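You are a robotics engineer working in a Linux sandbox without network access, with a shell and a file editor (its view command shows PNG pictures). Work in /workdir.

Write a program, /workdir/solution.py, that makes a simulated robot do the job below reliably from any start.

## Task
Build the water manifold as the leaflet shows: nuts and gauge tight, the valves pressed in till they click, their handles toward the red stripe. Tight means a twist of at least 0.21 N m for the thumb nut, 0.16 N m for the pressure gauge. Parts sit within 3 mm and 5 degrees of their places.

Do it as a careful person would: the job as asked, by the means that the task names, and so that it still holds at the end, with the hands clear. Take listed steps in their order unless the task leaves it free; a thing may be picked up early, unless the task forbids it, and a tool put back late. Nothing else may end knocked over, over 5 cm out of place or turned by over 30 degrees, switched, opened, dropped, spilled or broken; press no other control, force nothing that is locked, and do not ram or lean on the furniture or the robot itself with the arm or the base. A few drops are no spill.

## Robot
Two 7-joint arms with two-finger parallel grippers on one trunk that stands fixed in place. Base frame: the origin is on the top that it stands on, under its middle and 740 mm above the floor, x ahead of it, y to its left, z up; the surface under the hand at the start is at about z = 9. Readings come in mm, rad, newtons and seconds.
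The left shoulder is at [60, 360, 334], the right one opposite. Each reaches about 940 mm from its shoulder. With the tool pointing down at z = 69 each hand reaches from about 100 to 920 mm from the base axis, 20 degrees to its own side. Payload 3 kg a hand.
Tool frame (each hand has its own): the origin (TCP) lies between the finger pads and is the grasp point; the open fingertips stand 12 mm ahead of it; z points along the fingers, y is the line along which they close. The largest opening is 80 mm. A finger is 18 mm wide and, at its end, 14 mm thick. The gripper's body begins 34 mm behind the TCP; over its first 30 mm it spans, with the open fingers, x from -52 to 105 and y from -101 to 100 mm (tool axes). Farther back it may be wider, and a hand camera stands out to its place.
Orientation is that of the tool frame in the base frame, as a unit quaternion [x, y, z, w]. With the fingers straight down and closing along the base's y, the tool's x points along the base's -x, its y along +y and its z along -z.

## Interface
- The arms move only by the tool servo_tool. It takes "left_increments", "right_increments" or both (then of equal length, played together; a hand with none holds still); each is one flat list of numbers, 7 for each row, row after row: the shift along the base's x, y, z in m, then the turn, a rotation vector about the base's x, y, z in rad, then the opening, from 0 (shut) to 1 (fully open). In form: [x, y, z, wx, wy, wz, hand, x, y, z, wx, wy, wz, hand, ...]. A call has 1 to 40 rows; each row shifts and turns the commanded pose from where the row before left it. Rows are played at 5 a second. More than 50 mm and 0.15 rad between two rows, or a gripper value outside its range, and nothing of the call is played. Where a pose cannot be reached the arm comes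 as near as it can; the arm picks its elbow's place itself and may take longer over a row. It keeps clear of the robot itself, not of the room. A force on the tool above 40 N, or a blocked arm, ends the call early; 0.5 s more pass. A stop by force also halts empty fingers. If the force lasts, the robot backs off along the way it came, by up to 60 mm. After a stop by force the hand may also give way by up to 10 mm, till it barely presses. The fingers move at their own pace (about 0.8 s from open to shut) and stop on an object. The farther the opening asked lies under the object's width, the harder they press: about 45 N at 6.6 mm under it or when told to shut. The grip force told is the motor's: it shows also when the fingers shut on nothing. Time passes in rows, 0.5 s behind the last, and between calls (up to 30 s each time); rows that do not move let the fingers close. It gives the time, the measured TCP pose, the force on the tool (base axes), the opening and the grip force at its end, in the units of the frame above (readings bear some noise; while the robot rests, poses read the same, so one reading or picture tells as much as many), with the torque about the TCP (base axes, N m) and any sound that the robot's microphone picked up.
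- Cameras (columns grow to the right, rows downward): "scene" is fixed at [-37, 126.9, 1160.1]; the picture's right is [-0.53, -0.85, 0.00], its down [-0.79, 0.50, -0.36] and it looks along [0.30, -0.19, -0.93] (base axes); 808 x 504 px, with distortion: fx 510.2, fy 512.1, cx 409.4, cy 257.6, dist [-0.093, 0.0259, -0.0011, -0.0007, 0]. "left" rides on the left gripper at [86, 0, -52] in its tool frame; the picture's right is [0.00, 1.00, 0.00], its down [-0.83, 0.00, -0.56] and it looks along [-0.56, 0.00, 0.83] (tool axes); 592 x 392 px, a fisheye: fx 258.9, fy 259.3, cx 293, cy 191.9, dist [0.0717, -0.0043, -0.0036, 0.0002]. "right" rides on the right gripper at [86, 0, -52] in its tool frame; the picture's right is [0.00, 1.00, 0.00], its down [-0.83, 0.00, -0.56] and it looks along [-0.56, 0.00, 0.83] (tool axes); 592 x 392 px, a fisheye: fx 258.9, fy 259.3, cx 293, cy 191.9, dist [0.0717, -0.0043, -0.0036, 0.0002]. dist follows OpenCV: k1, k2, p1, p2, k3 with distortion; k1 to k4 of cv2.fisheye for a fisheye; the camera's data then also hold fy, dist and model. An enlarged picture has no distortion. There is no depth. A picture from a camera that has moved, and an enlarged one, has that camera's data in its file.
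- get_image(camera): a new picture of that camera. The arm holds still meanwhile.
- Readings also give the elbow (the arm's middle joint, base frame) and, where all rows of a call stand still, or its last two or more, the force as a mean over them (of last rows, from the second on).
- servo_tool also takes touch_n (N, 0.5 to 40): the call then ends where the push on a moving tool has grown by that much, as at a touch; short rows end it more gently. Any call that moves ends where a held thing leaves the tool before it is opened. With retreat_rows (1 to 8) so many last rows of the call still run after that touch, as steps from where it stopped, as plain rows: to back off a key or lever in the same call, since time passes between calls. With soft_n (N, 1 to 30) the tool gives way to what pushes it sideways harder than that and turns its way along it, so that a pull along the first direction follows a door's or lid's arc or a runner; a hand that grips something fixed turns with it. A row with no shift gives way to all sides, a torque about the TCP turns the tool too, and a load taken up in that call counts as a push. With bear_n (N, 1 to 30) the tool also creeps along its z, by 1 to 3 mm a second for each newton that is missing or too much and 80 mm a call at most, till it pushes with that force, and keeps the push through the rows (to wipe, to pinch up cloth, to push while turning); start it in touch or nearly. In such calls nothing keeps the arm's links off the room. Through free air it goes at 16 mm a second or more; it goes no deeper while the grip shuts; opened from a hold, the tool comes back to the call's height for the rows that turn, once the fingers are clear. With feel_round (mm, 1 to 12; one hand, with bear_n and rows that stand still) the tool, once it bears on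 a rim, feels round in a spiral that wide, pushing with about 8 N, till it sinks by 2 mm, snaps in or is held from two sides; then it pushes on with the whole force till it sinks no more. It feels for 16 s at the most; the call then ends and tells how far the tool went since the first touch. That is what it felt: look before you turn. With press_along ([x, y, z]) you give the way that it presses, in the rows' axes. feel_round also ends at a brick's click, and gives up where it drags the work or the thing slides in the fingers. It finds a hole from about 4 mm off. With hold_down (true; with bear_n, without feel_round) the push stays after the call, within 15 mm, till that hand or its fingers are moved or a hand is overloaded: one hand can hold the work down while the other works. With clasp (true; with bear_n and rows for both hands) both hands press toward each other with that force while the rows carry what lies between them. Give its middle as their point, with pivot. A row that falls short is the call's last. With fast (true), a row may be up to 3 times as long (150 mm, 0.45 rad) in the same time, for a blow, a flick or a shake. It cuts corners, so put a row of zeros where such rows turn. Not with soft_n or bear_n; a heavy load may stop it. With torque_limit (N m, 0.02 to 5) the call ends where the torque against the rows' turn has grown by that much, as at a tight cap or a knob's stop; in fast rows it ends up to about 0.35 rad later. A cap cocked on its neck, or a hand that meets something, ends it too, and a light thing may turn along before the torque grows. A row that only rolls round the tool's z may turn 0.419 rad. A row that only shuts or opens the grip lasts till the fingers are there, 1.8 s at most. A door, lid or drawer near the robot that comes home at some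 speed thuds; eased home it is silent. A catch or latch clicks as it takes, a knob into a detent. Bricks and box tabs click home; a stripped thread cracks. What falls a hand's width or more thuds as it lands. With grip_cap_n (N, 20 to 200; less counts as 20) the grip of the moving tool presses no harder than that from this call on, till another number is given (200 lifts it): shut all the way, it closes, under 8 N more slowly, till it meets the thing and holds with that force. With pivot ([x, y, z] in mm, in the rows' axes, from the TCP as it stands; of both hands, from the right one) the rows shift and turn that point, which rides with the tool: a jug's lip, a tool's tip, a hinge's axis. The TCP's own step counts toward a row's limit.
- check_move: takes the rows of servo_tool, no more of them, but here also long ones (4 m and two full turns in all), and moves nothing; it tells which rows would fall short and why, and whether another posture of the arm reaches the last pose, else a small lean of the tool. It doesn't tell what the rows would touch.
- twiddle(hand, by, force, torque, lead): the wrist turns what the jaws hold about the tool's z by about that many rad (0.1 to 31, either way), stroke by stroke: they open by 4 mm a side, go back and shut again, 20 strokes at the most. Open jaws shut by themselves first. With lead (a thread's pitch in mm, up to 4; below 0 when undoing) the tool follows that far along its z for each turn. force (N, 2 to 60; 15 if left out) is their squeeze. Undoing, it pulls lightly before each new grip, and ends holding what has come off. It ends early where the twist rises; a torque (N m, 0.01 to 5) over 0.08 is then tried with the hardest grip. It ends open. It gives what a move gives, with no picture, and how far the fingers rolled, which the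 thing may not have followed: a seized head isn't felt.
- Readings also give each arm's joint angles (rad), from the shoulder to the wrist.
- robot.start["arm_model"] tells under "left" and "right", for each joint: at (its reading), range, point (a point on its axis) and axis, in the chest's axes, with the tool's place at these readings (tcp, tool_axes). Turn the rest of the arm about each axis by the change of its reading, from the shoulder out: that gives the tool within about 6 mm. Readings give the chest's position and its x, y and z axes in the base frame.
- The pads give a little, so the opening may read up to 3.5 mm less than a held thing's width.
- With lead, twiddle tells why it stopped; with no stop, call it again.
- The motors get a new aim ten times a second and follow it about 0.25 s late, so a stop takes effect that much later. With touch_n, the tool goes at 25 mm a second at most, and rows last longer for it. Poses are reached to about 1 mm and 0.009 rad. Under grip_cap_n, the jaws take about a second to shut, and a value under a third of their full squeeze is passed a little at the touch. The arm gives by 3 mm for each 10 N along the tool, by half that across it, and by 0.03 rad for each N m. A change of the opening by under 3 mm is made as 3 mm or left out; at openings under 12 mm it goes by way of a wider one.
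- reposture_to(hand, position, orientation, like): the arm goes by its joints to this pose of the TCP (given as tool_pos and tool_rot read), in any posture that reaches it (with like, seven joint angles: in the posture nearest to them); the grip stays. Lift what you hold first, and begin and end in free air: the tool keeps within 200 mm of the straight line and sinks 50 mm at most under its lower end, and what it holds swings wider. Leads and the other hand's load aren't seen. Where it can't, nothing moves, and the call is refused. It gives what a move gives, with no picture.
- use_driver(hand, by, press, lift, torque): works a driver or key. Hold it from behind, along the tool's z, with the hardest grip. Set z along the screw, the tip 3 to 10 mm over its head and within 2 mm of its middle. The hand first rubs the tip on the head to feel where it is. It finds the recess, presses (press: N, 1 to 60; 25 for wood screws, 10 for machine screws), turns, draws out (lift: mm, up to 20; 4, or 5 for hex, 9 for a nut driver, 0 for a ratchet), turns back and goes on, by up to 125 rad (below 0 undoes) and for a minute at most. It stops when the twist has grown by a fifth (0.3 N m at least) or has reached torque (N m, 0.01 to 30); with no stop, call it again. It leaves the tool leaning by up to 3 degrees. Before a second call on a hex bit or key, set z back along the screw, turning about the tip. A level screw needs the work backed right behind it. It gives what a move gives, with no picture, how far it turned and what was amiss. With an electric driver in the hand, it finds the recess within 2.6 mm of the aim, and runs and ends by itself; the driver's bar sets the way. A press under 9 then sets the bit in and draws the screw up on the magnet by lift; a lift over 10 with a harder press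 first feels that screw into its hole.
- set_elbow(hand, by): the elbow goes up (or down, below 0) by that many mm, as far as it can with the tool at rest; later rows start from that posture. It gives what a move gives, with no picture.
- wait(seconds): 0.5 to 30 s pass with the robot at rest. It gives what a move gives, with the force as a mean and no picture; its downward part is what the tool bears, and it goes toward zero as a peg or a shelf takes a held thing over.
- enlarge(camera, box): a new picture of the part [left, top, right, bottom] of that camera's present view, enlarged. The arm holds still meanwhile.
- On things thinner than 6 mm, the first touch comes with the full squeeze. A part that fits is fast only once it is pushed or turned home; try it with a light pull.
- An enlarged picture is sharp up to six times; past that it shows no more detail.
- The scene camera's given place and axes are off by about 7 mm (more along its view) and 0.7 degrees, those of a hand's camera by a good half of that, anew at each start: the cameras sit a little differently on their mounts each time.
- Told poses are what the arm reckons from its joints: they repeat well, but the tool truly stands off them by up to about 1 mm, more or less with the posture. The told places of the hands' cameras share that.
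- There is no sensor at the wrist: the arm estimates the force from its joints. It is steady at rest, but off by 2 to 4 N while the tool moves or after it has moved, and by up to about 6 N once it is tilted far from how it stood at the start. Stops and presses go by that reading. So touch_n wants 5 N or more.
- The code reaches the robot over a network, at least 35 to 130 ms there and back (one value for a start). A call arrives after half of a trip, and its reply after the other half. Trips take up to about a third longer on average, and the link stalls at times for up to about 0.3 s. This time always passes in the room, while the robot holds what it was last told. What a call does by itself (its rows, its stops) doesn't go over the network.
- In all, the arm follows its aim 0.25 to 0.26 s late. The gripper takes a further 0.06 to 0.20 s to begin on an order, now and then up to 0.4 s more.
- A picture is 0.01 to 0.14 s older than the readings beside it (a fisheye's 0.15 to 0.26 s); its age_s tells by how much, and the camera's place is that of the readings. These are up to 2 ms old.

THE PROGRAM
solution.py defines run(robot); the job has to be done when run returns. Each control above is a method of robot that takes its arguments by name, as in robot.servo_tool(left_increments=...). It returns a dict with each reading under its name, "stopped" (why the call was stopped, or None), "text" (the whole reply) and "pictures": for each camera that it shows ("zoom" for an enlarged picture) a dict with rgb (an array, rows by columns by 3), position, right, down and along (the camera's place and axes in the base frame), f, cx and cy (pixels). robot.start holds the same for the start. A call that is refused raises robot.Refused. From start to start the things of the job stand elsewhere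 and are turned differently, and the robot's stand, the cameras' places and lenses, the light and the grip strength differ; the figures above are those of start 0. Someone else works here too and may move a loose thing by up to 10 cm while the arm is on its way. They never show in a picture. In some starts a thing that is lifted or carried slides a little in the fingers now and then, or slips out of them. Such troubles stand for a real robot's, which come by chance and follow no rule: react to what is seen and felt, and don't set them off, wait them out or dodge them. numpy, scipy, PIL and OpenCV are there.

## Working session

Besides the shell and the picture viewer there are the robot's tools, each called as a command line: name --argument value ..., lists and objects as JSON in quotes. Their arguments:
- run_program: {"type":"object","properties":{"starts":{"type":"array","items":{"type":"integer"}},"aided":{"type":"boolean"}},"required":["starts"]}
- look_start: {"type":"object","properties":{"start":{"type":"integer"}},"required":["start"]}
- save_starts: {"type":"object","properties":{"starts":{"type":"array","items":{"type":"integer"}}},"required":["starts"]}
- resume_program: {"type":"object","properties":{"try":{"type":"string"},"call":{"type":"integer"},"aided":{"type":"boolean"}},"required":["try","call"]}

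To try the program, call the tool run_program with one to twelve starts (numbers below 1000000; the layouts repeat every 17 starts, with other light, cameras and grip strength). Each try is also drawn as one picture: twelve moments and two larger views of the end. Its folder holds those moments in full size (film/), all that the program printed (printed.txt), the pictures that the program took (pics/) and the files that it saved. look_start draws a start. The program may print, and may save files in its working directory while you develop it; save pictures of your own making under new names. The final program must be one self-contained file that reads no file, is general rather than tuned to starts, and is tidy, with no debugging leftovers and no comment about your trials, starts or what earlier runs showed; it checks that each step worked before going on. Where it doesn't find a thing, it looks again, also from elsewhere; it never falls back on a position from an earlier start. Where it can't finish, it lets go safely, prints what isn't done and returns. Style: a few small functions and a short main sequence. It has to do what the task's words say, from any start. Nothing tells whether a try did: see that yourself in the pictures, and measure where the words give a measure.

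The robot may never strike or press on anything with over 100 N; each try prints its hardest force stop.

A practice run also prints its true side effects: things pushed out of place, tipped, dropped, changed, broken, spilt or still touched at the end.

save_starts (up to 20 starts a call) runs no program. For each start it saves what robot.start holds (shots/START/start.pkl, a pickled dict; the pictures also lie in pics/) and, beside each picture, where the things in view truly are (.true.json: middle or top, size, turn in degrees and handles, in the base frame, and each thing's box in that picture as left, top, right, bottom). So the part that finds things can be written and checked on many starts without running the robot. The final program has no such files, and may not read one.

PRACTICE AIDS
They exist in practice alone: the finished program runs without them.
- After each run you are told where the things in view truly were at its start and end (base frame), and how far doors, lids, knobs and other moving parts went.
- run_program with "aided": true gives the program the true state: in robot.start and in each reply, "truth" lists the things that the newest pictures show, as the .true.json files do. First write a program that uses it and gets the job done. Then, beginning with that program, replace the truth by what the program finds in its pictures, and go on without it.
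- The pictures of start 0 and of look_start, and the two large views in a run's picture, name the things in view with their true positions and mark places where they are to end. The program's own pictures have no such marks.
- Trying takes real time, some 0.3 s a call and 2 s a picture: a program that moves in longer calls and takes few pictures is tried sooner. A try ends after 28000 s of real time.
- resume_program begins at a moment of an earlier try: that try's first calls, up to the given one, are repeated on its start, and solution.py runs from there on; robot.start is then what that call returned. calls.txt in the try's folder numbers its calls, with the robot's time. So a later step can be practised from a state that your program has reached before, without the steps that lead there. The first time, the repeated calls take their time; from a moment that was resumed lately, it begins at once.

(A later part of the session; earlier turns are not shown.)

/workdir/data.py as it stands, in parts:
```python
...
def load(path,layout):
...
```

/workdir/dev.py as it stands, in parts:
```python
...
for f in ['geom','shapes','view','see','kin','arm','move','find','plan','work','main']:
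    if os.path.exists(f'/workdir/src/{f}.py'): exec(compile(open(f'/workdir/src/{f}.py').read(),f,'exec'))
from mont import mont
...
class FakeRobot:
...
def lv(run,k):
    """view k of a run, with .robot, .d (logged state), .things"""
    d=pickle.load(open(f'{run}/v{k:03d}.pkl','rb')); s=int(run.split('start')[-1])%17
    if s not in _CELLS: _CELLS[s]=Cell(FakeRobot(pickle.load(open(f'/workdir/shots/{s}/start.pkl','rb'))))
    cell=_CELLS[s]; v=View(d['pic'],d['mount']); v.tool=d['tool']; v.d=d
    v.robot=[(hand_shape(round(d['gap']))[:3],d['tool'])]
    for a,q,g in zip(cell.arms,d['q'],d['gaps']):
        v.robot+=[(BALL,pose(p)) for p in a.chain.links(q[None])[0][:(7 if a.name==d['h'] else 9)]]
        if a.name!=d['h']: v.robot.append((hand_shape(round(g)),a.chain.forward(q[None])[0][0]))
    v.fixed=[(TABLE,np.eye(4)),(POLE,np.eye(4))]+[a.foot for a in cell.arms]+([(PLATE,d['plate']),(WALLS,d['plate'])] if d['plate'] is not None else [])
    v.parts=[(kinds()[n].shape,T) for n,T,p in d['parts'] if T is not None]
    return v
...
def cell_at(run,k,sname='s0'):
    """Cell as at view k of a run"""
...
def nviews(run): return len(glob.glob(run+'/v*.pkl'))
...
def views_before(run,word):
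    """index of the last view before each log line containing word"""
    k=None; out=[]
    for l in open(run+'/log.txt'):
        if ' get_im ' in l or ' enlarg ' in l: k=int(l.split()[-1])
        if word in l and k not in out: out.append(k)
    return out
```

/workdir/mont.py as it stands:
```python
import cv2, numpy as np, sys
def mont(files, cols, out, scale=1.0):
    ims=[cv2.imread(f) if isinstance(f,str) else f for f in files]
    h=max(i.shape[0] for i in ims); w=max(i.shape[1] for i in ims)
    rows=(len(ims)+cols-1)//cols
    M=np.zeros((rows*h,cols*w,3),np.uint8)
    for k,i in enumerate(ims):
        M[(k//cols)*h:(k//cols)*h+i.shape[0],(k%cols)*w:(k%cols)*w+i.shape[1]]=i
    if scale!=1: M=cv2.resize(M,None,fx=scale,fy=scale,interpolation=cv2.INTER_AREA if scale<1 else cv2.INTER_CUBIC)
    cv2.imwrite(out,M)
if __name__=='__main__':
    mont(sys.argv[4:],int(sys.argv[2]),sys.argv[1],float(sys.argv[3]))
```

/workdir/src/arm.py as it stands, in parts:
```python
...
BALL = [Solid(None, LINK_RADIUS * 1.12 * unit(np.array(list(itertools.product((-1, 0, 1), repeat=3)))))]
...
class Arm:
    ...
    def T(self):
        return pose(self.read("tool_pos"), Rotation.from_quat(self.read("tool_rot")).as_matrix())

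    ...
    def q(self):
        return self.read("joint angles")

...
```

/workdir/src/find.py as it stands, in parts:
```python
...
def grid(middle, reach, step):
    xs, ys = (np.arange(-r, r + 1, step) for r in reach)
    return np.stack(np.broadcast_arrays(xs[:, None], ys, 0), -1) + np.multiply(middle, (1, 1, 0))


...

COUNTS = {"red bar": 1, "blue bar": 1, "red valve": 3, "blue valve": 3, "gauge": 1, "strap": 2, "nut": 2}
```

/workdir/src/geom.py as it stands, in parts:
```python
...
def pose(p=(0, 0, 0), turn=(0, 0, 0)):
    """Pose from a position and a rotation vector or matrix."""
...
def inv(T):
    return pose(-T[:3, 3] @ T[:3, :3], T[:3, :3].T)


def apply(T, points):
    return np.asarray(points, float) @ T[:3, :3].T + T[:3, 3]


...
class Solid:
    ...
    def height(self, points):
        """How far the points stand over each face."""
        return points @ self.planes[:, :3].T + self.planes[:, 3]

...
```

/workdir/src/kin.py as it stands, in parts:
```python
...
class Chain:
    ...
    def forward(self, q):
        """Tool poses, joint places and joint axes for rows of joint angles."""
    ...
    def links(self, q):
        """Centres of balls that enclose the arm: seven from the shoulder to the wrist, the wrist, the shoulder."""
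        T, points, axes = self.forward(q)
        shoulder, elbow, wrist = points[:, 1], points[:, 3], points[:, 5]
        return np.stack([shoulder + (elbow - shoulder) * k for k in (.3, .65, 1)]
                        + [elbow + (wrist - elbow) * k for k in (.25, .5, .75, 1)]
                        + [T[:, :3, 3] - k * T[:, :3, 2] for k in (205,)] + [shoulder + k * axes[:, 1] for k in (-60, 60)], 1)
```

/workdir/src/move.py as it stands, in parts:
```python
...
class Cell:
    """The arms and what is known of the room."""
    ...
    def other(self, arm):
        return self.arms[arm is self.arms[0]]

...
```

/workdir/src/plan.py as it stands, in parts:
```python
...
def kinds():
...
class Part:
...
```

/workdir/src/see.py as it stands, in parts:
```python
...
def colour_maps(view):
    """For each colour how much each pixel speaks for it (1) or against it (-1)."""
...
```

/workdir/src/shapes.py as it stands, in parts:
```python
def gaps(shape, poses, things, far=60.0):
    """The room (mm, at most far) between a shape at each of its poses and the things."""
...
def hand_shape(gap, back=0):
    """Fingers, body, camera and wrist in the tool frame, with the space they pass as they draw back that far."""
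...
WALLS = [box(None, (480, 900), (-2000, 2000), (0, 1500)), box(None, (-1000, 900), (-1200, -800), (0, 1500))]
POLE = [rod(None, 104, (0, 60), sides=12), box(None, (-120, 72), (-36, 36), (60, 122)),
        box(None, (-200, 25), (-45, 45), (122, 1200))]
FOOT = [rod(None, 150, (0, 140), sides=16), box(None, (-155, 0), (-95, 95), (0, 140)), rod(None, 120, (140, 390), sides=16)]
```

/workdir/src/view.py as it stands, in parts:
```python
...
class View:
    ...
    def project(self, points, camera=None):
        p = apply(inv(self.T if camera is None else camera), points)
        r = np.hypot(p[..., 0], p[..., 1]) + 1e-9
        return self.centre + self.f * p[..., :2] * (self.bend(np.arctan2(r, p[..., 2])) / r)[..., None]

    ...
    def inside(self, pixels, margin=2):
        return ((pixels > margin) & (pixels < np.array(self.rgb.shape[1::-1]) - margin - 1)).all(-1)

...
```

run_program --starts '[0,2,3,5]'

```text
start 0: the program ran to its end; ended at 403 s after 208 calls; force stops 0; side effects: none; picture: runs/020_start0/film.png
truly, at the start (base frame, mm): hot water manifold middle [370.0, 257.0, 23.0], turned -6.0 degrees; cold water manifold middle [205.0, 161.0, 23.0], turned -7.0 degrees; clamp strap middle [382.0, 422.0, 9.0], turned -145.0 degrees; clamp strap middle [527.0, 97.0, 9.0], turned 37.0 degrees; hot outlet valve middle [202.0, -362.0, 12.0], turned 67.0 degrees; hot outlet valve middle [191.0, -231.0, 12.0], turned -109.0 degrees; hot outlet valve middle [576.0, -316.0, 12.0], turned 119.0 degrees; cold outlet valve middle [210.0, -490.0, 12.0], turned -107.0 degrees; cold outlet valve middle [522.0, -194.0, 12.0], turned -159.0 degrees; cold outlet valve middle [578.0, -493.0, 12.0], turned -16.0 degrees; thumb nut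 middle [476.0, -390.0, 30.0], turned -97.0 degrees; thumb nut middle [382.0, -434.0, 30.0], turned -70.0 degrees; pressure gauge middle [542.0, -69.0, 21.0], turned -37.0 degrees; manifold leaflet middle [702.0, -41.0, 133.0], turned -89.0 degrees
truly, at the end (base frame, mm): hot water manifold middle [370.0, 257.0, 23.0], turned -6.0 degrees; cold water manifold middle [205.0, 161.0, 23.0], turned -7.0 degrees; clamp strap middle [382.0, 422.0, 9.0], turned -145.0 degrees; clamp strap middle [527.0, 97.0, 9.0], turned 37.0 degrees; hot outlet valve middle [202.0, -362.0, 12.0], turned 67.0 degrees; hot outlet valve middle [191.0, -231.0, 12.0], turned -109.0 degrees; hot outlet valve middle [576.0, -316.0, 12.0], turned 119.0 degrees; cold outlet valve middle [210.0, -490.0, 12.0], turned -107.0 degrees; cold outlet valve middle [522.0, -194.0, 12.0], turned -159.0 degrees; cold outlet valve middle [578.0, -493.0, 12.0], turned -16.0 degrees; thumb nut middle [476.0, -390.0, 30.0], turned -97.0 degrees; pressure gauge middle [542.0, -69.0, 21.0], turned -37.0 degrees
168 128

start 2: the program ran to its end; ended at 440 s after 257 calls; force stops 0; side effects: none; picture: runs/020_start2/film.png
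truly, at the start (base frame, mm): hot water manifold middle [295.0, 292.0, 23.0], turned -179.0 degrees; cold water manifold middle [308.0, 216.0, 23.0], turned -1.0 degrees; clamp strap middle [332.0, 498.0, 9.0], turned 84.0 degrees; clamp strap middle [585.0, 356.0, 9.0], turned -110.0 degrees; hot outlet valve middle [501.0, -257.0, 12.0], turned -30.0 degrees; hot outlet valve middle [459.0, -166.0, 18.0], turned -101.0 degrees; hot outlet valve middle [506.0, -401.0, 12.0], turned -104.0 degrees; cold outlet valve middle [518.0, -563.0, 12.0], turned -132.0 degrees; cold outlet valve middle [405.0, -543.0, 12.0], turned -57.0 degrees; cold outlet valve middle [521.0, -328.0, 12.0], turned -26.0 degrees; thumb nut middle [397.0, -331.0, 30.0], turned -98.0 degrees; thumb nut middle [403.0, -397.0, 30.0], turned -78.0 degrees; pressure gauge middle [224.0, -322.0, 21.0], turned -35.0 degrees; manifold leaflet middle [658.0, -52.0, 133.0], turned -88.0 degrees
truly, at the end (base frame, mm): hot water manifold middle [295.0, 292.0, 23.0], turned -179.0 degrees; cold water manifold middle [308.0, 216.0, 23.0], turned -1.0 degrees; clamp strap middle [332.0, 498.0, 9.0], turned 84.0 degrees; clamp strap middle [585.0, 356.0, 9.0], turned -110.0 degrees; hot outlet valve middle [501.0, -257.0, 12.0], turned -30.0 degrees; hot outlet valve middle [459.0, -166.0, 18.0], turned -101.0 degrees; hot outlet valve middle [506.0, -401.0, 12.0], turned -104.0 degrees; cold outlet valve middle [518.0, -563.0, 12.0], turned -132.0 degrees; cold outlet valve middle [521.0, -328.0, 12.0], turned -26.0 degrees; thumb nut middle [397.0, -331.0, 30.0], turned -98.0 degrees; thumb nut middle [403.0, -397.0, 30.0], turned -78.0 degrees; pressure gauge middle [224.0, -322.0, 21.0],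 turned -35.0 degrees; manifold leaflet middle [658.0, -52.0, 133.0], turned -88.0 degrees
198 139

start 3: the program ran to its end; ended at 504 s after 276 calls; force stops 6, the hardest at 134 N; side effects: none; picture: runs/020_start3/film.png
truly, at the start (base frame, mm): hot water manifold middle [417.0, 398.0, 23.0], turned -165.0 degrees; cold water manifold middle [323.0, 279.0, 23.0], turned 177.0 degrees; clamp strap middle [255.0, 550.0, 9.0], turned 170.0 degrees; clamp strap middle [477.0, 553.0, 9.0], turned 118.0 degrees; hot outlet valve middle [491.0, -141.0, 12.0], turned 100.0 degrees; hot outlet valve middle [505.0, -382.0, 12.0], turned -90.0 degrees; hot outlet valve middle [578.0, -222.0, 12.0], turned 135.0 degrees; cold outlet valve middle [219.0, -421.0, 12.0], turned 30.0 degrees; cold outlet valve middle [133.0, -140.0, 12.0], turned -13.0 degrees; cold outlet valve middle [357.0, -145.0, 34.0], turned -127.0 degrees; thumb nut middle [412.0, -245.0, 30.0], turned -91.0 degrees; thumb nut middle [425.0, -297.0, 30.0], turned -80.0 degrees; pressure gauge middle [474.0, 3.0, 21.0], turned -158.0 degrees; manifold leaflet middle [656.0, 58.0, 133.0], turned -90.0 degrees
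truly, at the end (base frame, mm): hot water manifold middle [417.0, 398.0, 23.0], turned -165.0 degrees; cold water manifold middle [323.0, 279.0, 23.0], turned 177.0 degrees; clamp strap middle [255.0, 550.0, 9.0], turned 170.0 degrees; clamp strap middle [477.0, 553.0, 9.0], turned 118.0 degrees; hot outlet valve middle [491.0, -141.0, 12.0], turned 100.0 degrees; hot outlet valve middle [505.0, -382.0, 12.0], turned -90.0 degrees; hot outlet valve middle [578.0, -222.0, 12.0], turned 135.0 degrees; cold outlet valve middle [219.0, -421.0, 12.0], turned 30.0 degrees; cold outlet valve middle [133.0, -140.0, 12.0], turned -13.0 degrees; cold outlet valve middle [357.0, -145.0, 34.0], turned -127.0 degrees; thumb nut middle [412.0, -245.0, 30.0], turned -91.0 degrees; thumb nut middle [425.0, -297.0, 30.0], turned -80.0 degrees; pressure gauge middle [474.0, 3.0, 21.0], turned -158.0 degrees
217 158

start 5: the program ran to its end; ended at 605 s after 289 calls; force stops 1, the hardest at 82 N; side effects: none; picture: runs/020_start5/film.png
truly, at the start (base frame, mm): hot water manifold middle [539.0, 334.0, 23.0], turned -13.0 degrees; cold water manifold middle [287.0, 56.0, 23.0], turned 0.0 degrees; clamp strap middle [300.0, 197.0, 9.0], turned -50.0 degrees; clamp strap middle [518.0, -36.0, 9.0], turned -128.0 degrees; hot outlet valve middle [519.0, -680.0, 12.0], turned -9.0 degrees; hot outlet valve middle [487.0, -312.0, 12.0], turned 41.0 degrees; hot outlet valve middle [551.0, -393.0, 12.0], turned -105.0 degrees; cold outlet valve middle [305.0, -717.0, 12.0], turned 156.0 degrees; cold outlet valve middle [202.0, -428.0, 12.0], turned 42.0 degrees; cold outlet valve middle [207.0, -247.0, 12.0], turned -107.0 degrees; thumb nut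 middle [462.0, -456.0, 30.0], turned -74.0 degrees; thumb nut middle [468.0, -550.0, 30.0], turned -63.0 degrees; pressure gauge middle [521.0, -166.0, 21.0], turned 131.0 degrees; manifold leaflet middle [698.0, -263.0, 133.0], turned -92.0 degrees
truly, at the end (base frame, mm): hot water manifold middle [539.0, 334.0, 23.0], turned -13.0 degrees; cold water manifold middle [287.0, 56.0, 23.0], turned 0.0 degrees; clamp strap middle [300.0, 197.0, 9.0], turned -50.0 degrees; clamp strap middle [518.0, -36.0, 9.0], turned -128.0 degrees; hot outlet valve middle [519.0, -680.0, 12.0], turned -9.0 degrees; hot outlet valve middle [487.0, -312.0, 12.0], turned 41.0 degrees; hot outlet valve middle [551.0, -393.0, 12.0], turned -105.0 degrees; cold outlet valve middle [305.0, -717.0, 12.0], turned 156.0 degrees; cold outlet valve middle [202.0, -428.0, 12.0], turned 42.0 degrees; cold outlet valve middle [207.0, -247.0, 12.0], turned -107.0 degrees; thumb nut middle [462.0, -456.0, 30.0], turned -74.0 degrees; thumb nut middle [468.0, -550.0, 30.0], turned -63.0 degrees; pressure gauge middle [521.0, -166.0, 21.0], turned 131.0 degrees
233 177
```

```bash
cd /workdir && cat > /tmp/b.py <<'E'
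import sys; sys.path.insert(0,'/workdir')
from dev import *
import collections,re
R=[]
for s in (0,2,3,5):
    rs=pickle.load(open(f'runs/020_start{s}/R.pkl','rb')); cell=Cell(FakeRobot(pickle.load(open(f'shots/{s}/start.pkl','rb'))))
    for r in rs: r['cell']=cell; r['s']=s
    R+=rs
print(collections.Counter((r['tag'],r['ok']) for r in R))
print(collections.Counter(r.get('why') for r in R))
for k,v in collections.Counter(re.sub(r'[-0-9.]+','#',' | '.join(l for l in r.get('check','').split('\n') if not l.startswith(('left_','right_','time','chest','left ','right '))))[:330] for r in R).most_common(12): print(v,k)
for r in R:
    if r.get('stopped'):
        arm=[a for a in r['cell'].arms if a.name==r['arm']][0]
        print(r['s'],r['tag'],r['arm'],'q0',r['q0'],'\n   q',r['q'],'at',r['q1'],arm.chain.forward(r['q1'][None])[0][0][:3,3],'\n   oth',r['other'],r['stopped'][:80])
E
python3 /tmp/b.py
```

```text
Counter({('cross', True): 284, ('cross', False): 197, ('park', True): 162, ('own', True): 156, ('park', False): 11, ('own', False): 6})
Counter({None: 602, 'reposture_to was refused: it found no way there; nothing moved': 214})
737 
79 every row is in reach
3 park right q0 [ 0.86  0.96  0.63  1.26 -0.57  1.09 -3.53] 
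   q [ 0.1  -0.55  0.    1.96  0.    0.7  -0.38] at [ 0.26 -0.22  0.13  1.83 -0.14  0.77 -1.03] [ 619.06 -129.03  637.91] 
   oth [ 0.34 -0.58  0.    1.86  0.    1.2  -0.13] stopped (right hand): the force on the tool passed its limit at 73 N (the readin
3 park left q0 [-1.26 -0.33  0.02  2.19  0.01  0.9  -1.14] 
   q [ 0.26 -0.56  0.    1.85  0.    0.96 -1.12] at [-0.18 -0.49  0.01  1.95 -0.01  0.94 -1.11] [552.72 446.66 684.53] 
   oth [ 0.19 -0.53 -0.    1.86 -0.01  0.95 -0.76] stopped (left hand): the force on the tool passed its limit at 134 N (the readin
3 cross right q0 [ 0.19 -0.53  0.    1.86 -0.01  0.95 -0.76] 
   q [1.06 0.93 0.31 1.34 0.75 0.66 1.06] at [ 0.2  -0.47  0.03  1.84  0.04  0.93 -0.68] [ 548.3  -236.34  739.94] 
   oth [-0.18 -0.49  0.01  1.95 -0.01  0.94 -1.11] stopped (right hand): the force on the tool passed its limit at 117 N (the readi
3 cross right q0 [ 0.2  -0.47  0.03  1.84  0.04  0.93 -0.68] 
   q [ 1.33  0.46 -0.03  2.14 -0.07  0.14  0.85] at [ 0.21 -0.47  0.04  1.86  0.02  0.88 -0.61] [ 549.4  -226.45  739.43] 
   oth [-0.18 -0.49  0.01  1.95 -0.01  0.94 -1.11] stopped (right hand): the force on the tool passed its limit at 40 N (the readin
3 cross right q0 [ 0.21 -0.47  0.04  1.86  0.02  0.88 -0.61] 
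   q [1.18 1.14 0.12 0.77 0.18 1.14 0.36] at [ 0.2  -0.46  0.07  1.85  0.02  0.85 -0.55] [ 553.2  -211.18  743.65] 
   oth [-0.18 -0.49  0.01  1.95 -0.01  0.94 -1.11] stopped (right hand): the force on the tool passed its limit at 63 N (the readin
3 park right q0 [ 0.2  -0.46  0.07  1.85  0.02  0.85 -0.55] 
   q [ 1.07 -0.28  0.    2.03  0.    0.8  -0.37] at [ 0.21 -0.46  0.07  1.85  0.03  0.85 -0.56] [ 550.83 -200.53  741.94] 
   oth [-0.18 -0.49  0.01  1.95 -0.01  0.94 -1.11] stopped (right hand): the force on the tool passed its limit at 40 N (the readin
5 park right q0 [ 1.15  0.34  0.21  2.27 -0.09  0.53 -0.93] 
   q [ 0.21 -0.28  0.    1.8   0.    0.67 -0.99] at [ 0.29 -0.23  0.02  1.85  0.    0.66 -1.  ] [ 640.49 -174.79  655.44] 
   oth [-0.14 -0.36 -0.01  1.91 -0.    1.1  -0.18] stopped (right hand): the force on the tool passed its limit at 82 N (the readin
```

View /workdir/runs/020_start3/film.png

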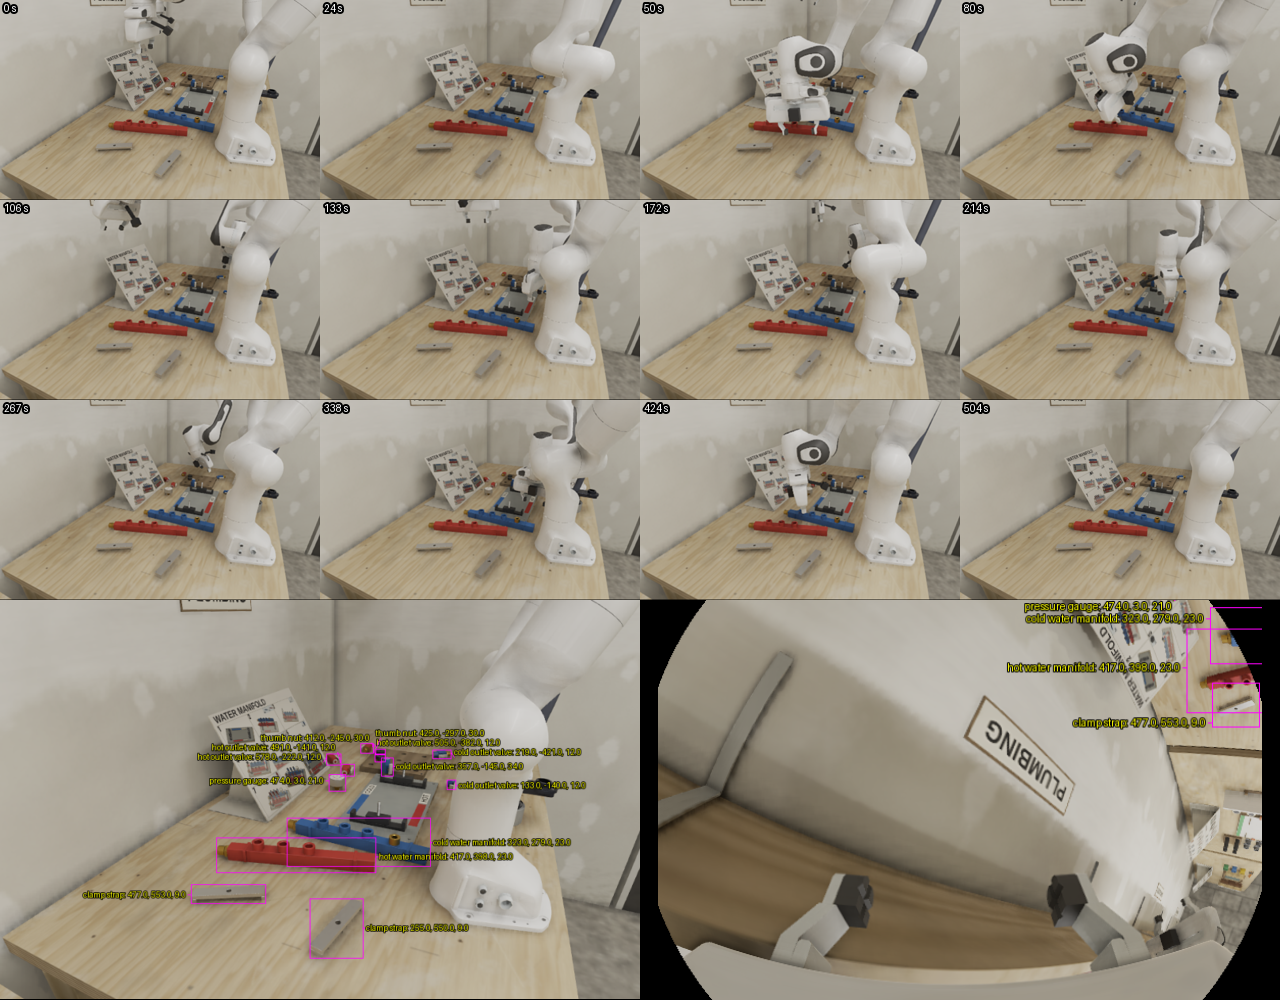

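```bash
cd /workdir
cat >> /tmp/b.py <<'E'
print()
for r in R:
    if r.get('stopped'):
        arm=[a for a in r['cell'].arms if a.name==r['arm']][0]; q=r['q1'][None]; T=arm.chain.forward(q)[0][0]
        print(r['s'],'tool z',T[:3,2],'wrist',arm.chain.links(q)[0][6],arm.chain.links(q)[0][7],'cam',apply(T,[120,0,-60]))
def feats(r,q):
    cell=r['cell']; arm=[a for a in cell.arms if a.name==r['arm']][0]; o=cell.other(arm)
    L=arm.chain.links(q[None])[0]; O=o.chain.links(r['other'][None])[0]; T=arm.chain.forward(q[None])[0][0]
    D=np.linalg.norm(L[:,None]-O,axis=2)
    hs=hand_shape(80)
    return dict(ll=D.min()-2*68,pair=np.unravel_index(D.argmin(),D.shape),hb=gaps(hs,T,[(BALL,pose(p)) for p in O],200)[0],hf=gaps(hs,T,[o.foot],200)[0],own=gaps(hs,T,[arm.foot]+[(BALL,pose(p)) for p in L[8:]],200)[0],
      lf=min((s.height(apply(inv(o.foot[1]),L[:8])).max(1).min()-68) for s in FOOT),hh=gaps(hs,T,[(hs,o.chain.forward(r['other'][None])[0][0])],200)[0],pole=gaps(hs,T,[(POLE,np.eye(4))],200)[0],
      lim=np.minimum(q-arm.chain.low,arm.chain.high-q).min(),j=np.minimum(q-arm.chain.low,arm.chain.high-q).argmin())
for r in R: r['f']=feats(r,r['q']); r['m']=min(r['f'][k] for k in('ll','hb','hf','lf','hh'))
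for lo in range(-20,110,10):
    rs=[r for r in R if r['tag']=='cross' and lo<=r['m']<lo+10]
    print(lo,len(rs),sum(r['ok'] for r in rs))
for r in R:
    if not r['ok'] and (r['tag']!='cross' or r['m']>45): print(r['tag'],r['arm'],r['q'],' '.join('%s %.2f'%(k,v) if k=='lim' else '%s %.0f'%(k,v) for k,v in r['f'].items() if k!='pair'))
pickle.dump([{k:v for k,v in r.items() if k!='cell'} for r in R],open('/tmp/R.pkl','wb'))
E
python3 /tmp/b.py | sed -n '/^$/,$p' | cut -c1-170 | head -75
```

```text
3 tool z [ 0.68  0.16 -0.72] wrist [ 423.43 -195.92  726.44] [ 479.73 -161.42  784.75] cam [ 579.36 -255.9   656.01]
3 tool z [ 0.67  0.13 -0.73] wrist [350.99 409.78 776.95] [416.13 420.48 835.14] cam [455.2  538.35 693.7 ]
3 tool z [ 0.72  0.19 -0.66] wrist [ 341.37 -287.69  811.54] [ 399.96 -274.92  876.08] cam [ 461.57 -333.66  708.21]
3 tool z [ 0.75  0.19 -0.64] wrist [ 340.66 -279.98  803.81] [ 396.61 -265.71  870.34] cam [ 461.03 -320.24  702.11]
3 tool z [ 0.76  0.2  -0.62] wrist [ 343.97 -267.82  803.63] [ 398.06 -251.92  871.32] cam [ 463.39 -301.72  701.97]
3 tool z [ 0.75  0.22 -0.62] wrist [ 342.82 -261.71  801.74] [ 396.71 -245.34  869.48] cam [ 462.91 -292.68  699.77]
5 tool z [ 0.72  0.23 -0.65] wrist [ 436.19 -239.09  724.24] [ 492.36 -221.01  789.41] cam [ 587.   -297.45  645.79]
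-20 5 3
-10 61 8
0 62 22
10 66 30
20 55 35
30 69 50
40 54 38
50 40 33
60 28 27
70 19 17
80 11 10
90 4 4
100 4 4
cross right [1.17 0.66 0.05 1.67 0.11 0.84 1.33] ll 68 hb 49 hf 53 own 200 lf 116 hh 200 pole 200 lim 0.74 j 6
cross right [ 1.37  0.67 -0.18  1.59  0.36  1.04  1.85] ll 57 hb 60 hf 56 own 200 lf 121 hh 190 pole 194 lim 0.23 j 6
cross right [ 1.03  0.6   0.27  1.86 -0.01  0.59 -1.19] ll 52 hb 67 hf 68 own 200 lf 97 hh 156 pole 154 lim 1.13 j 1
own left [-0.27 -0.3   0.68  2.97 -2.77 -0.48 -1.35] ll 455 hb 200 hf 200 own -11 lf 470 hh 200 pole 167 lim 0.06 j 3
cross left [ 0.56  0.58  0.73  1.99 -0.55  0.78 -3.51] ll 69 hb 81 hf 62 own 200 lf 108 hh 91 pole 132 lim 0.14 j 6
cross right [ 1.41  0.73 -0.19  1.5   0.16  0.92  1.75] ll 62 hb 79 hf 53 own 200 lf 97 hh 156 pole 200 lim 0.33 j 6
own left [-0.9  -0.32  0.    2.99 -0.27  0.62  1.54] ll 489 hb 200 hf 200 own 110 lf 541 hh 200 pole 200 lim 0.05 j 3
own right [-0.64 -0.24  0.71  2.98 -2.71 -0.38 -1.43] ll 227 hb 200 hf 200 own -11 lf 504 hh 159 pole 200 lim 0.06 j 3
cross right [ 1.2   0.75  0.04  1.46 -0.03  0.93  0.82] ll 50 hb 52 hf 75 own 200 lf 116 hh 200 pole 200 lim 0.98 j 1
own right [-0.25 -0.34  0.67  2.97 -2.75 -0.5  -1.24] ll 411 hb 200 hf 200 own -10 lf 465 hh 200 pole 169 lim 0.06 j 3
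cross right [ 1.63  0.55 -0.42  1.91  0.31  0.75  1.92] ll 50 hb 50 hf 58 own 200 lf 118 hh 200 pole 175 lim 0.15 j 6
cross right [ 1.05  0.99  0.29  1.2   0.21  0.81 -0.93] ll 59 hb 64 hf 59 own 200 lf 98 hh 200 pole 200 lim 0.73 j 1
park left [-0.61 -0.97  0.    2.27  0.    1.34 -0.68] ll 218 hb 200 hf 200 own 200 lf 434 hh 200 pole 200 lim 0.75 j 1
cross right [ 1.22  0.78  0.02  1.44 -0.01  0.93  1.18] ll 50 hb 48 hf 50 own 200 lf 117 hh 200 pole 200 lim 0.90 j 6
park left [ 0.19 -0.99  0.    2.37  0.    0.81 -0.52] ll 230 hb 195 hf 200 own 200 lf 530 hh 200 pole 200 lim 0.66 j 3
cross right [1.16 0.51 0.12 1.97 0.15 0.58 0.86] ll 47 hb 55 hf 57 own 200 lf 112 hh 200 pole 139 lim 1.07 j 3
cross left [ 0.91  0.65  0.35  1.76  0.38  0.74 -2.14] ll 112 hb 127 hf 94 own 200 lf 134 hh 78 pole 185 lim 1.08 j 1
park right [ 0.15 -0.97  0.    2.46  0.    0.74 -0.95] ll 466 hb 200 hf 200 own 200 lf 533 hh 200 pole 200 lim 0.58 j 3
own left [ 1.7  -1.19 -1.39  2.92 -1.12  1.35 -3.63] ll 413 hb 200 hf 200 own 57 lf 386 hh 200 pole 170 lim 0.02 j 6
cross right [ 1.16  1.    0.19  1.04 -0.18  1.12 -2.6 ] ll 47 hb 50 hf 61 own 200 lf 91 hh 200 pole 200 lim 0.73 j 1
park left [-0.48 -0.75  0.    1.82  0.    1.2  -0.68] ll 396 hb 200 hf 200 own 200 lf 485 hh 200 pole 200 lim 0.98 j 1
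cross right [ 1.28  0.74 -0.03  1.59  0.76  0.62  1.84] ll 48 hb 51 hf 61 own 200 lf 102 hh 200 pole 200 lim 0.24 j 6
park left [-0.8  -0.96  0.    1.91  0.    1.37 -0.94] ll 448 hb 200 hf 200 own 200 lf 406 hh 200 pole 200 lim 0.77 j 1
cross right [ 1.25  0.99  0.06  1.06 -0.06  1.09  0.16] ll 49 hb 89 hf 51 own 200 lf 77 hh 200 pole 200 lim 0.73 j 1
cross right [1.22 0.93 0.1  1.16 0.07 1.1  0.36] ll 47 hb 63 hf 47 own 200 lf 77 hh 200 pole 200 lim 0.80 j 1
park right [ 0.96 -0.38  0.    2.04  0.    0.79 -0.12] ll 176 hb 33 hf 200 own 200 lf 320 hh 99 pole 200 lim 1.00 j 3
park left [ 0.32 -0.94  0.    1.81  0.    0.92 -1.38] ll 469 hb 200 hf 200 own 200 lf 573 hh 200 pole 187 lim 0.79 j 1
cross left [ 1.35  1.13 -0.15  0.78  0.14  1.24  1.78] ll 61 hb 59 hf 69 own 200 lf 71 hh 200 pole 200 lim 0.30 j 6
cross right [ 1.09  1.16  0.36  0.85 -0.36  1.18 -3.49] ll 52 hb 92 hf 69 own 200 lf 104 hh 200 pole 200 lim 0.16 j 6
cross right [ 1.02  0.71  0.25  1.63 -0.22  0.83 -2.37] ll 45 hb 58 hf 56 own 200 lf 108 hh 200 pole 200 lim 1.02 j 1
cross right [ 1.26  1.05  0.05  0.98 -0.05  1.11  0.27] ll 56 hb 67 hf 57 own 200 lf 78 hh 200 pole 200 lim 0.68 j 1
own left [-0.01 -0.95 -1.39  2.99 -1.1   1.02 -3.58] ll 211 hb 200 hf 200 own 70 lf 580 hh 200 pole 200 lim 0.05 j 3
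cross right [ 0.62  0.6   0.68  1.89 -0.51  0.83 -3.5 ] ll 90 hb 70 hf 75 own 200 lf 110 hh 143 pole 162 lim 0.14 j 6
park left [-0.43 -0.95  0.    2.19  0.    1.25 -1.43] ll 37 hb 200 hf 200 own 200 lf 470 hh 200 pole 200 lim 0.78 j 1
park left [-1.13 -0.98  0.    2.23  0.    0.62 -0.75] ll 23 hb 200 hf 200 own 200 lf 372 hh 200 pole 200 lim 0.75 j 1
park left [-0.95 -0.79  0.    2.56  0.    1.11 -1.41] ll 23 hb 167 hf 200 own 195 lf 421 hh 158 pole 200 lim 0.47 j 3
park left [-0.17 -0.62  0.    2.26  0.    0.91 -1.02] ll 50 hb 200 hf 200 own 200 lf 538 hh 189 pole 200 lim 0.78 j 3
cross right [ 1.05  0.68  0.22  1.64 -0.18  0.85 -1.9 ] ll 84 hb 90 hf 92 own 200 lf 110 hh 93 pole 200 lim 1.05 j 1
```

```bash
cd /workdir && cat > /tmp/c.py <<'E'
import sys; sys.path.insert(0,'/workdir')
from dev import *
import matplotlib; matplotlib.use('Agg'); import matplotlib.pyplot as plt
R=pickle.load(open('/tmp/R.pkl','rb')); cells={s:Cell(FakeRobot(pickle.load(open(f'shots/{s}/start.pkl','rb')))) for s in (0,2,3,5)}
fig,ax=plt.subplots(2,3,figsize=(15,9)); ax=ax.ravel()
for r in R:
    if r['tag']!='cross': continue
    cell=cells[r['s']]; arm=[a for a in cell.arms if a.name==r['arm']][0]; o=cell.other(arm); c='g' if r['ok'] else 'r'
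    b=o.chain.point[0]; L=arm.chain.links(r['q'][None])[0]; T=r['T']
    f=r['f']; ax[0].plot(f['ll'],f['hf'],c+'.'); ax[1].plot(f['ll'],f['hb'],c+'.')
    ax[2].plot(np.linalg.norm((L[6]-b)[:2]),np.linalg.norm((L[7]-b)[:2]),c+'.')
    ax[3].plot(np.linalg.norm((T[:3,3]-b)[:2]),f['hf'],c+'.')
    P=arm.chain.links(np.linspace(r['q0'],r['q'],20)); O=o.chain.links(r['other'][None])[0]
    ax[4].plot(f['ll'],np.linalg.norm(P[:,:,None]-O,axis=3).min()-136,c+'.')
    ax[5].plot(min(f['ll'],f['hb']),f['hh'],c+'.')
for a,t in zip(ax,['ll-hf','ll-hb','wrist-flange radial','tcp radial-hf','ll-path ll','ll-hh']): a.set_title(t); a.grid()
plt.tight_layout(); plt.savefig('/tmp/c.png',dpi=70)
E
python3 /tmp/c.py
```

```text
Traceback (most recent call last):
  File "/tmp/c.py", line 3, in <module>
    import matplotlib; matplotlib.use('Agg'); import matplotlib.pyplot as plt
    ^^^^^^^^^^^^^^^^^
ModuleNotFoundError: No module named 'matplotlib'
```

```bash
cd /workdir && cat > plot.py <<'E'
import cv2,numpy as np
def scatter(pts,title='',W=440,H=340):
    """pts: (x,y,bgr)"""
    im=np.full((H,W,3),255,np.uint8); P=np.array([p[:2] for p in pts],float); lo,hi=P.min(0),P.max(0); hi=hi+1e-6
    f=lambda x,y:(int(35+(x-lo[0])/(hi[0]-lo[0])*(W-45)),int(H-20-(y-lo[1])/(hi[1]-lo[1])*(H-40)))
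    for k in range(2):
        st=10**np.floor(np.log10((hi[k]-lo[k])/2)); st*=2 if (hi[k]-lo[k])/st>10 else 1
        for v in np.arange(np.ceil(lo[k]/st)*st,hi[k],st):
            a,b=(f(v,lo[1]),f(v,hi[1])) if k==0 else (f(lo[0],v),f(hi[0],v))
            cv2.line(im,a,b,(225,225,225)); cv2.putText(im,'%g'%round(v,3),(a[0]-8,H-5) if k==0 else (2,a[1]+3),0,.33,(0,0,0))
    for x,y,c in pts: cv2.circle(im,f(x,y),2,c,-1)
    cv2.putText(im,title,(40,14),0,.45,(0,0,0)); return im
E
cat > /tmp/c.py <<'E'
import sys; sys.path.insert(0,'/workdir')
from dev import *
from plot import scatter
R=pickle.load(open('/tmp/R.pkl','rb')); cells={s:Cell(FakeRobot(pickle.load(open(f'shots/{s}/start.pkl','rb')))) for s in (0,2,3,5)}
A=[[] for _ in range(6)]
for r in R:
    if r['tag']!='cross': continue
    cell=cells[r['s']]; arm=[a for a in cell.arms if a.name==r['arm']][0]; o=cell.other(arm); c=(0,160,0) if r['ok'] else (0,0,255)
    b=o.chain.point[0]; L=arm.chain.links(r['q'][None])[0]; T=r['T']
    f=r['f']; A[0].append((f['ll'],f['hf'],c)); A[1].append((f['ll'],f['hb'],c))
    A[2].append((np.linalg.norm((L[6]-b)[:2]),np.linalg.norm((L[7]-b)[:2]),c))
    A[3].append((np.linalg.norm((T[:3,3]-b)[:2]),f['hf'],c))
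    P=arm.chain.links(np.linspace(r['q0'],r['q'],20)); O=o.chain.links(r['other'][None])[0]
    A[4].append((f['ll'],np.linalg.norm(P[:,:,None]-O,axis=3).min()-136,c))
    A[5].append((min(f['ll'],f['hb']),f['hh'],c))
I=[scatter(a,t) for a,t in zip(A,['ll-hf','ll-hb','wrist-flange radial','tcp radial-hf','ll-path ll','ll-hh'])]
cv2.imwrite('/tmp/c.png',np.vstack([np.hstack(I[:3]),np.hstack(I[3:])]))
E
python3 /tmp/c.py
```

```text
(no output)
```

View /tmp/c.png

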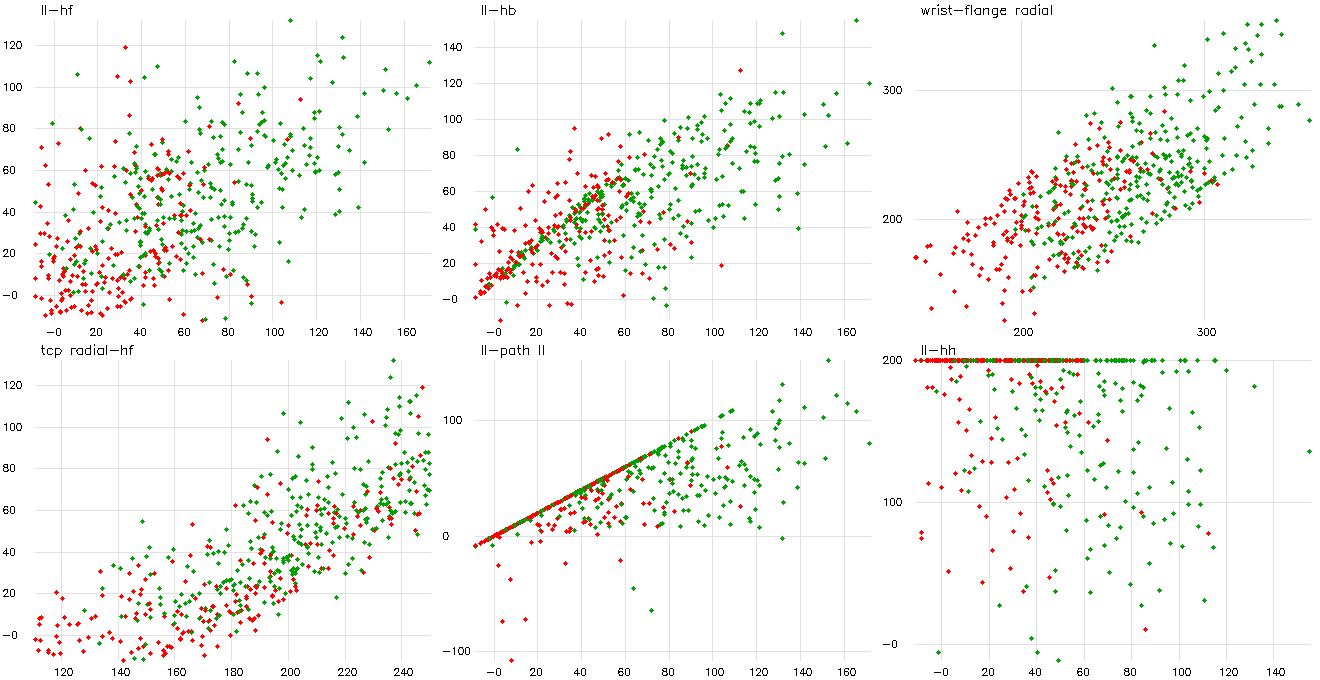

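```bash
cd /workdir && cat > /tmp/c.py <<'E'
import sys; sys.path.insert(0,'/workdir')
from dev import *
from plot import scatter
R=pickle.load(open('/tmp/R.pkl','rb')); cells={s:Cell(FakeRobot(pickle.load(open(f'shots/{s}/start.pkl','rb')))) for s in (0,2,3,5)}
A=[[] for _ in range(6)]; D=[]
for r in R:
    if r['tag']!='cross': continue
    cell=cells[r['s']]; arm=[a for a in cell.arms if a.name==r['arm']][0]; o=cell.other(arm); c=(0,160,0) if r['ok'] else (0,0,255)
    L=arm.chain.links(r['q'][None])[0]; T=r['T']
    _,P,Ax=o.chain.forward(r['other'][None]); sh=P[0,1]; ay=Ax[0,1]; F=pose(sh,np.array([np.cross(ay,Z),ay,Z]).T)
    w=apply(inv(F),L[6]); fl=apply(inv(F),L[7]); t=apply(inv(F),T[:3,3]); m=(w+fl)/2
    A[0].append((w[0],w[1],c)); A[1].append((fl[0],fl[1],c)); A[2].append((t[0],t[1],c))
    A[3].append((np.linalg.norm(m[:2]),r['other'][1],c))
    A[4].append((np.linalg.norm(m[:2]),r['q'][6],c))
    A[5].append((np.linalg.norm(m[:2]),np.linalg.norm((r['T']-arm.chain.forward(r['q0'][None])[0][0])[:3,3]),c))
I=[scatter(a,t) for a,t in zip(A,['wrist in link1','flange in link1','tcp in link1','radial-q2 other','radial-q7','radial-travel'])]
cv2.imwrite('/tmp/c.png',np.vstack([np.hstack(I[:3]),np.hstack(I[3:])]))
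E
python3 /tmp/c.py
```

```text
(no output)
```

View /tmp/c.png

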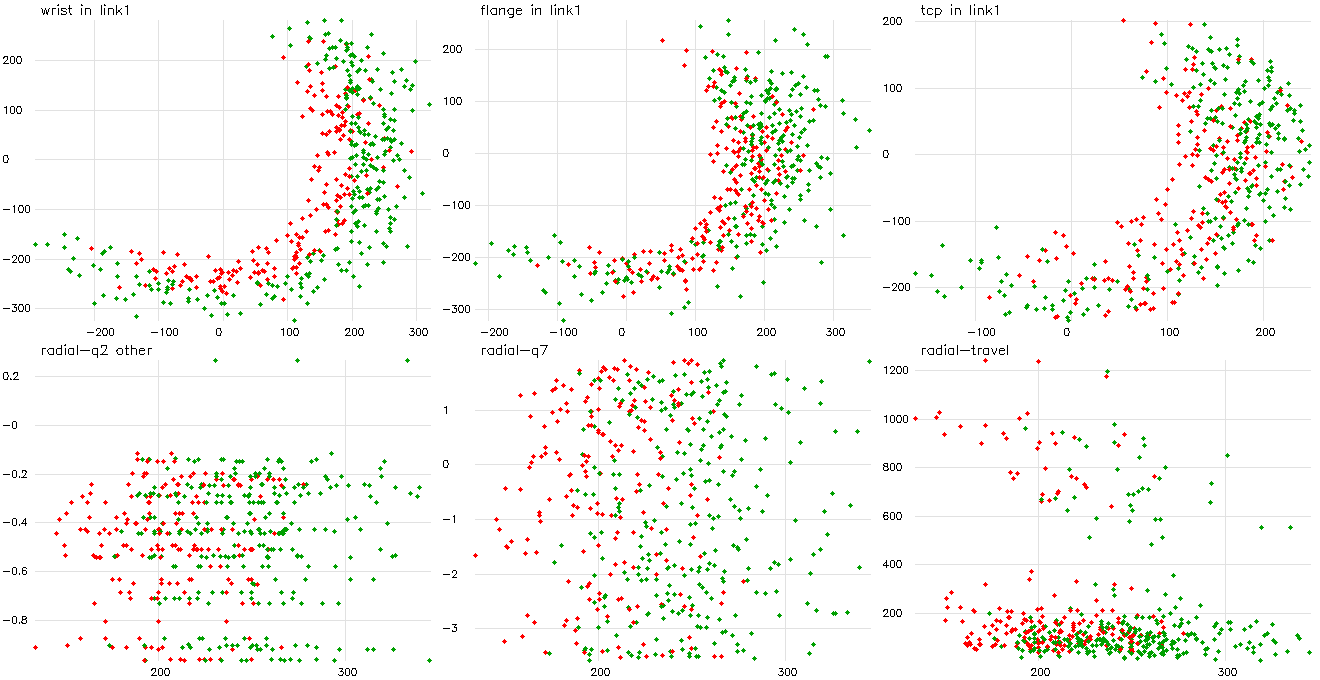

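```bash
cd /workdir && cat > /tmp/c.py <<'E'
import sys; sys.path.insert(0,'/workdir')
from dev import *
R=pickle.load(open('/tmp/R.pkl','rb')); cells={s:Cell(FakeRobot(pickle.load(open(f'shots/{s}/start.pkl','rb')))) for s in (0,2,3,5)}
D=[]
for r in R:
    if r['tag']!='cross': continue
    cell=cells[r['s']]; arm=[a for a in cell.arms if a.name==r['arm']][0]; o=cell.other(arm)
    T,P,Ax=arm.chain.forward(r['q'][None]); _,Po,Ao=o.chain.forward(r['other'][None])
    D.append((r['ok'],P[0,5],Ax[0,5],Ax[0,4],T[0],Po[0,1],Ao[0,1],r['f']['hf'],r['f']['hb'],r['f']['hh']))
ok,w,a6,a5,T,sh,ay,hf,hb,hh=map(np.array,zip(*D))
def seg(p,h):
    t=np.clip(((p-sh)*ay).sum(1),-h,h); return np.linalg.norm(p-sh-t[:,None]*ay,axis=1)
def best(d,mask=True):
    ths=np.sort(d); e=[(((d>=t)&mask)!=ok).sum() for t in ths]; return min(e),ths[np.argmin(e)]
out=[]
for h in (40,60,80):
  for lat in (-80,-60,-40,0,40,60,80):
    for back in (0,30,60):
        d=np.minimum(seg(w+lat*a6-back*a5,h),seg(w,h)+0)
        out.append((*best(d),h,lat,back))
        d=np.minimum(seg(w+lat*a6-back*a5,h),seg(w-lat*a6-back*a5,h)); out.append((*best(d),h,lat,back,'sym'))
for o in sorted(out)[:6]: print(o)
d=seg(w,60); print(best(d))
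for lo in range(150,260,10): m=(d>=lo)&(d<lo+10); print(lo,m.sum(),ok[m].sum())
m=d>205
for lo in range(-20,60,10): k=m&(np.minimum(hf,hb)>=lo)&(np.minimum(hf,hb)<lo+10); print('hand',lo,k.sum(),ok[k].sum())
E
python3 /tmp/c.py
```

```text
(np.int64(51), np.float64(137.5675456492722), 80, -60, 0, 'sym')
(np.int64(51), np.float64(137.5675456492722), 80, 60, 0, 'sym')
(np.int64(51), np.float64(158.27027158276735), 80, -40, 0, 'sym')
(np.int64(51), np.float64(158.27027158276735), 80, 40, 0, 'sym')
(np.int64(53), np.float64(196.96256387755733), 60, 0, 0)
(np.int64(53), np.float64(196.96256387755733), 60, 0, 0, 'sym')
(np.int64(53), np.float64(196.96256387755733))
150 14 0
160 22 0
170 31 0
180 41 3
190 46 15
200 46 35
210 42 36
220 52 46
230 29 25
240 34 29
250 38 34
hand -20 2 2
hand -10 11 3
hand 0 18 10
hand 10 21 17
hand 20 26 25
hand 30 40 40
hand 40 42 39
hand 50 40 37
```

```bash
cd /workdir
cat > pdata.py <<'E'
from dev import *
NAMES={'red bar':'hot water manifold','blue bar':'cold water manifold','red valve':'hot outlet valve','blue valve':'cold outlet valve','nut':'thumb nut','gauge':'pressure gauge','strap':'clamp strap'}
RUNS=[f'runs/018_start{s}' for s in range(12)]+[f'runs/019_start{s}' for s in (12,13,14,15,16,25,28)]
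def survey_ids(run):
    ks=[];cal=0
    for l in open(run+'/log.txt'):
        if '# calib' in l: cal+=1; ks=[]
        if ' get_im ' in l and l.split()[-1].isdigit(): ks.append(int(l.split()[-1]))
        if '# fixture' in l: return ks
def truths(run):
    T=[]
    for k in survey_ids(run):
        for t in pickle.load(open(f'{run}/v{k:03d}.pkl','rb'))['truth'] or []:
            if not any(np.linalg.norm(np.subtract(t['centre'],u['centre']))<3 for u in T): T.append(t)
    return T
def empty_cell(run):
    ks=survey_ids(run); cell=cell_at(run,ks[-1]); cell.parts=[Part(kinds()[n]) for n,c in COUNTS.items() for _ in range(c)]
    return cell,[lv(run,k) for k in ks]
def terr(kind,T,tr):
    c=apply(T,kind.centre); t=min([t for t in tr if t['name']==NAMES[kind.name]],key=lambda t:np.linalg.norm(c-t['centre']),default=None)
    if t is None: return 999,999,None
    return np.linalg.norm(c-t['centre']),np.degrees(np.arccos(np.clip(T[2,2],-1,1)))-t['tilt'],t
def crop(v,c,r=60,size=200,im=None):
    u=v.project(np.array(c,float)); s=np.linalg.norm(v.project(np.add(c,r*v.T[:3,0]))-u)
    im=v.rgb[...,::-1] if im is None else im
    M=np.array([[size/2/s,0,size/2-u[0]*size/2/s],[0,size/2/s,size/2-u[1]*size/2/s]])
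    return cv2.warpAffine(np.ascontiguousarray(im),M,(size,size),flags=cv2.INTER_CUBIC)
E
cat > /tmp/d.py <<'E'
import sys; sys.path.insert(0,'/workdir')
from pdata import *
rows=[]
for run in ['runs/018_start8','runs/019_start12','runs/019_start14','runs/019_start15','runs/018_start0']:
    tr=truths(run); g=[t for t in tr if t['name']=='pressure gauge'][0]
    vs=[lv(run,k) for k in range(survey_ids(run)[0],survey_ids(run)[-1]+1 if '018' in run else nviews(run))]
    vs=sorted([v for v in vs if v.dist is not None and v.inside(v.project(np.array(g['centre'])),30)],key=lambda v:np.linalg.norm(v.T[:3,3]-g['centre']))[:3]
    row=[]
    for v in vs:
        m=colour_maps(v); row+=[crop(v,g['centre'],50,170),crop(v,g['centre'],50,170,((m[...,[3,2,4]]+1)*127).astype(np.uint8))]
    rows.append(np.hstack(row)); print(run,g['centre'],g['tilt'])
cv2.imwrite('/tmp/d.png',np.vstack(rows))
E
python3 /tmp/d.py
```

```text
runs/018_start8 [157.0, -132.0, 21.0] 180
runs/019_start12 [260.0, 37.0, 21.0] 180
runs/019_start14 [256.0, -362.0, 21.0] 180
runs/019_start15 [340.0, -296.0, 21.0] 0
runs/018_start0 [542.0, -69.0, 21.0] 0
```

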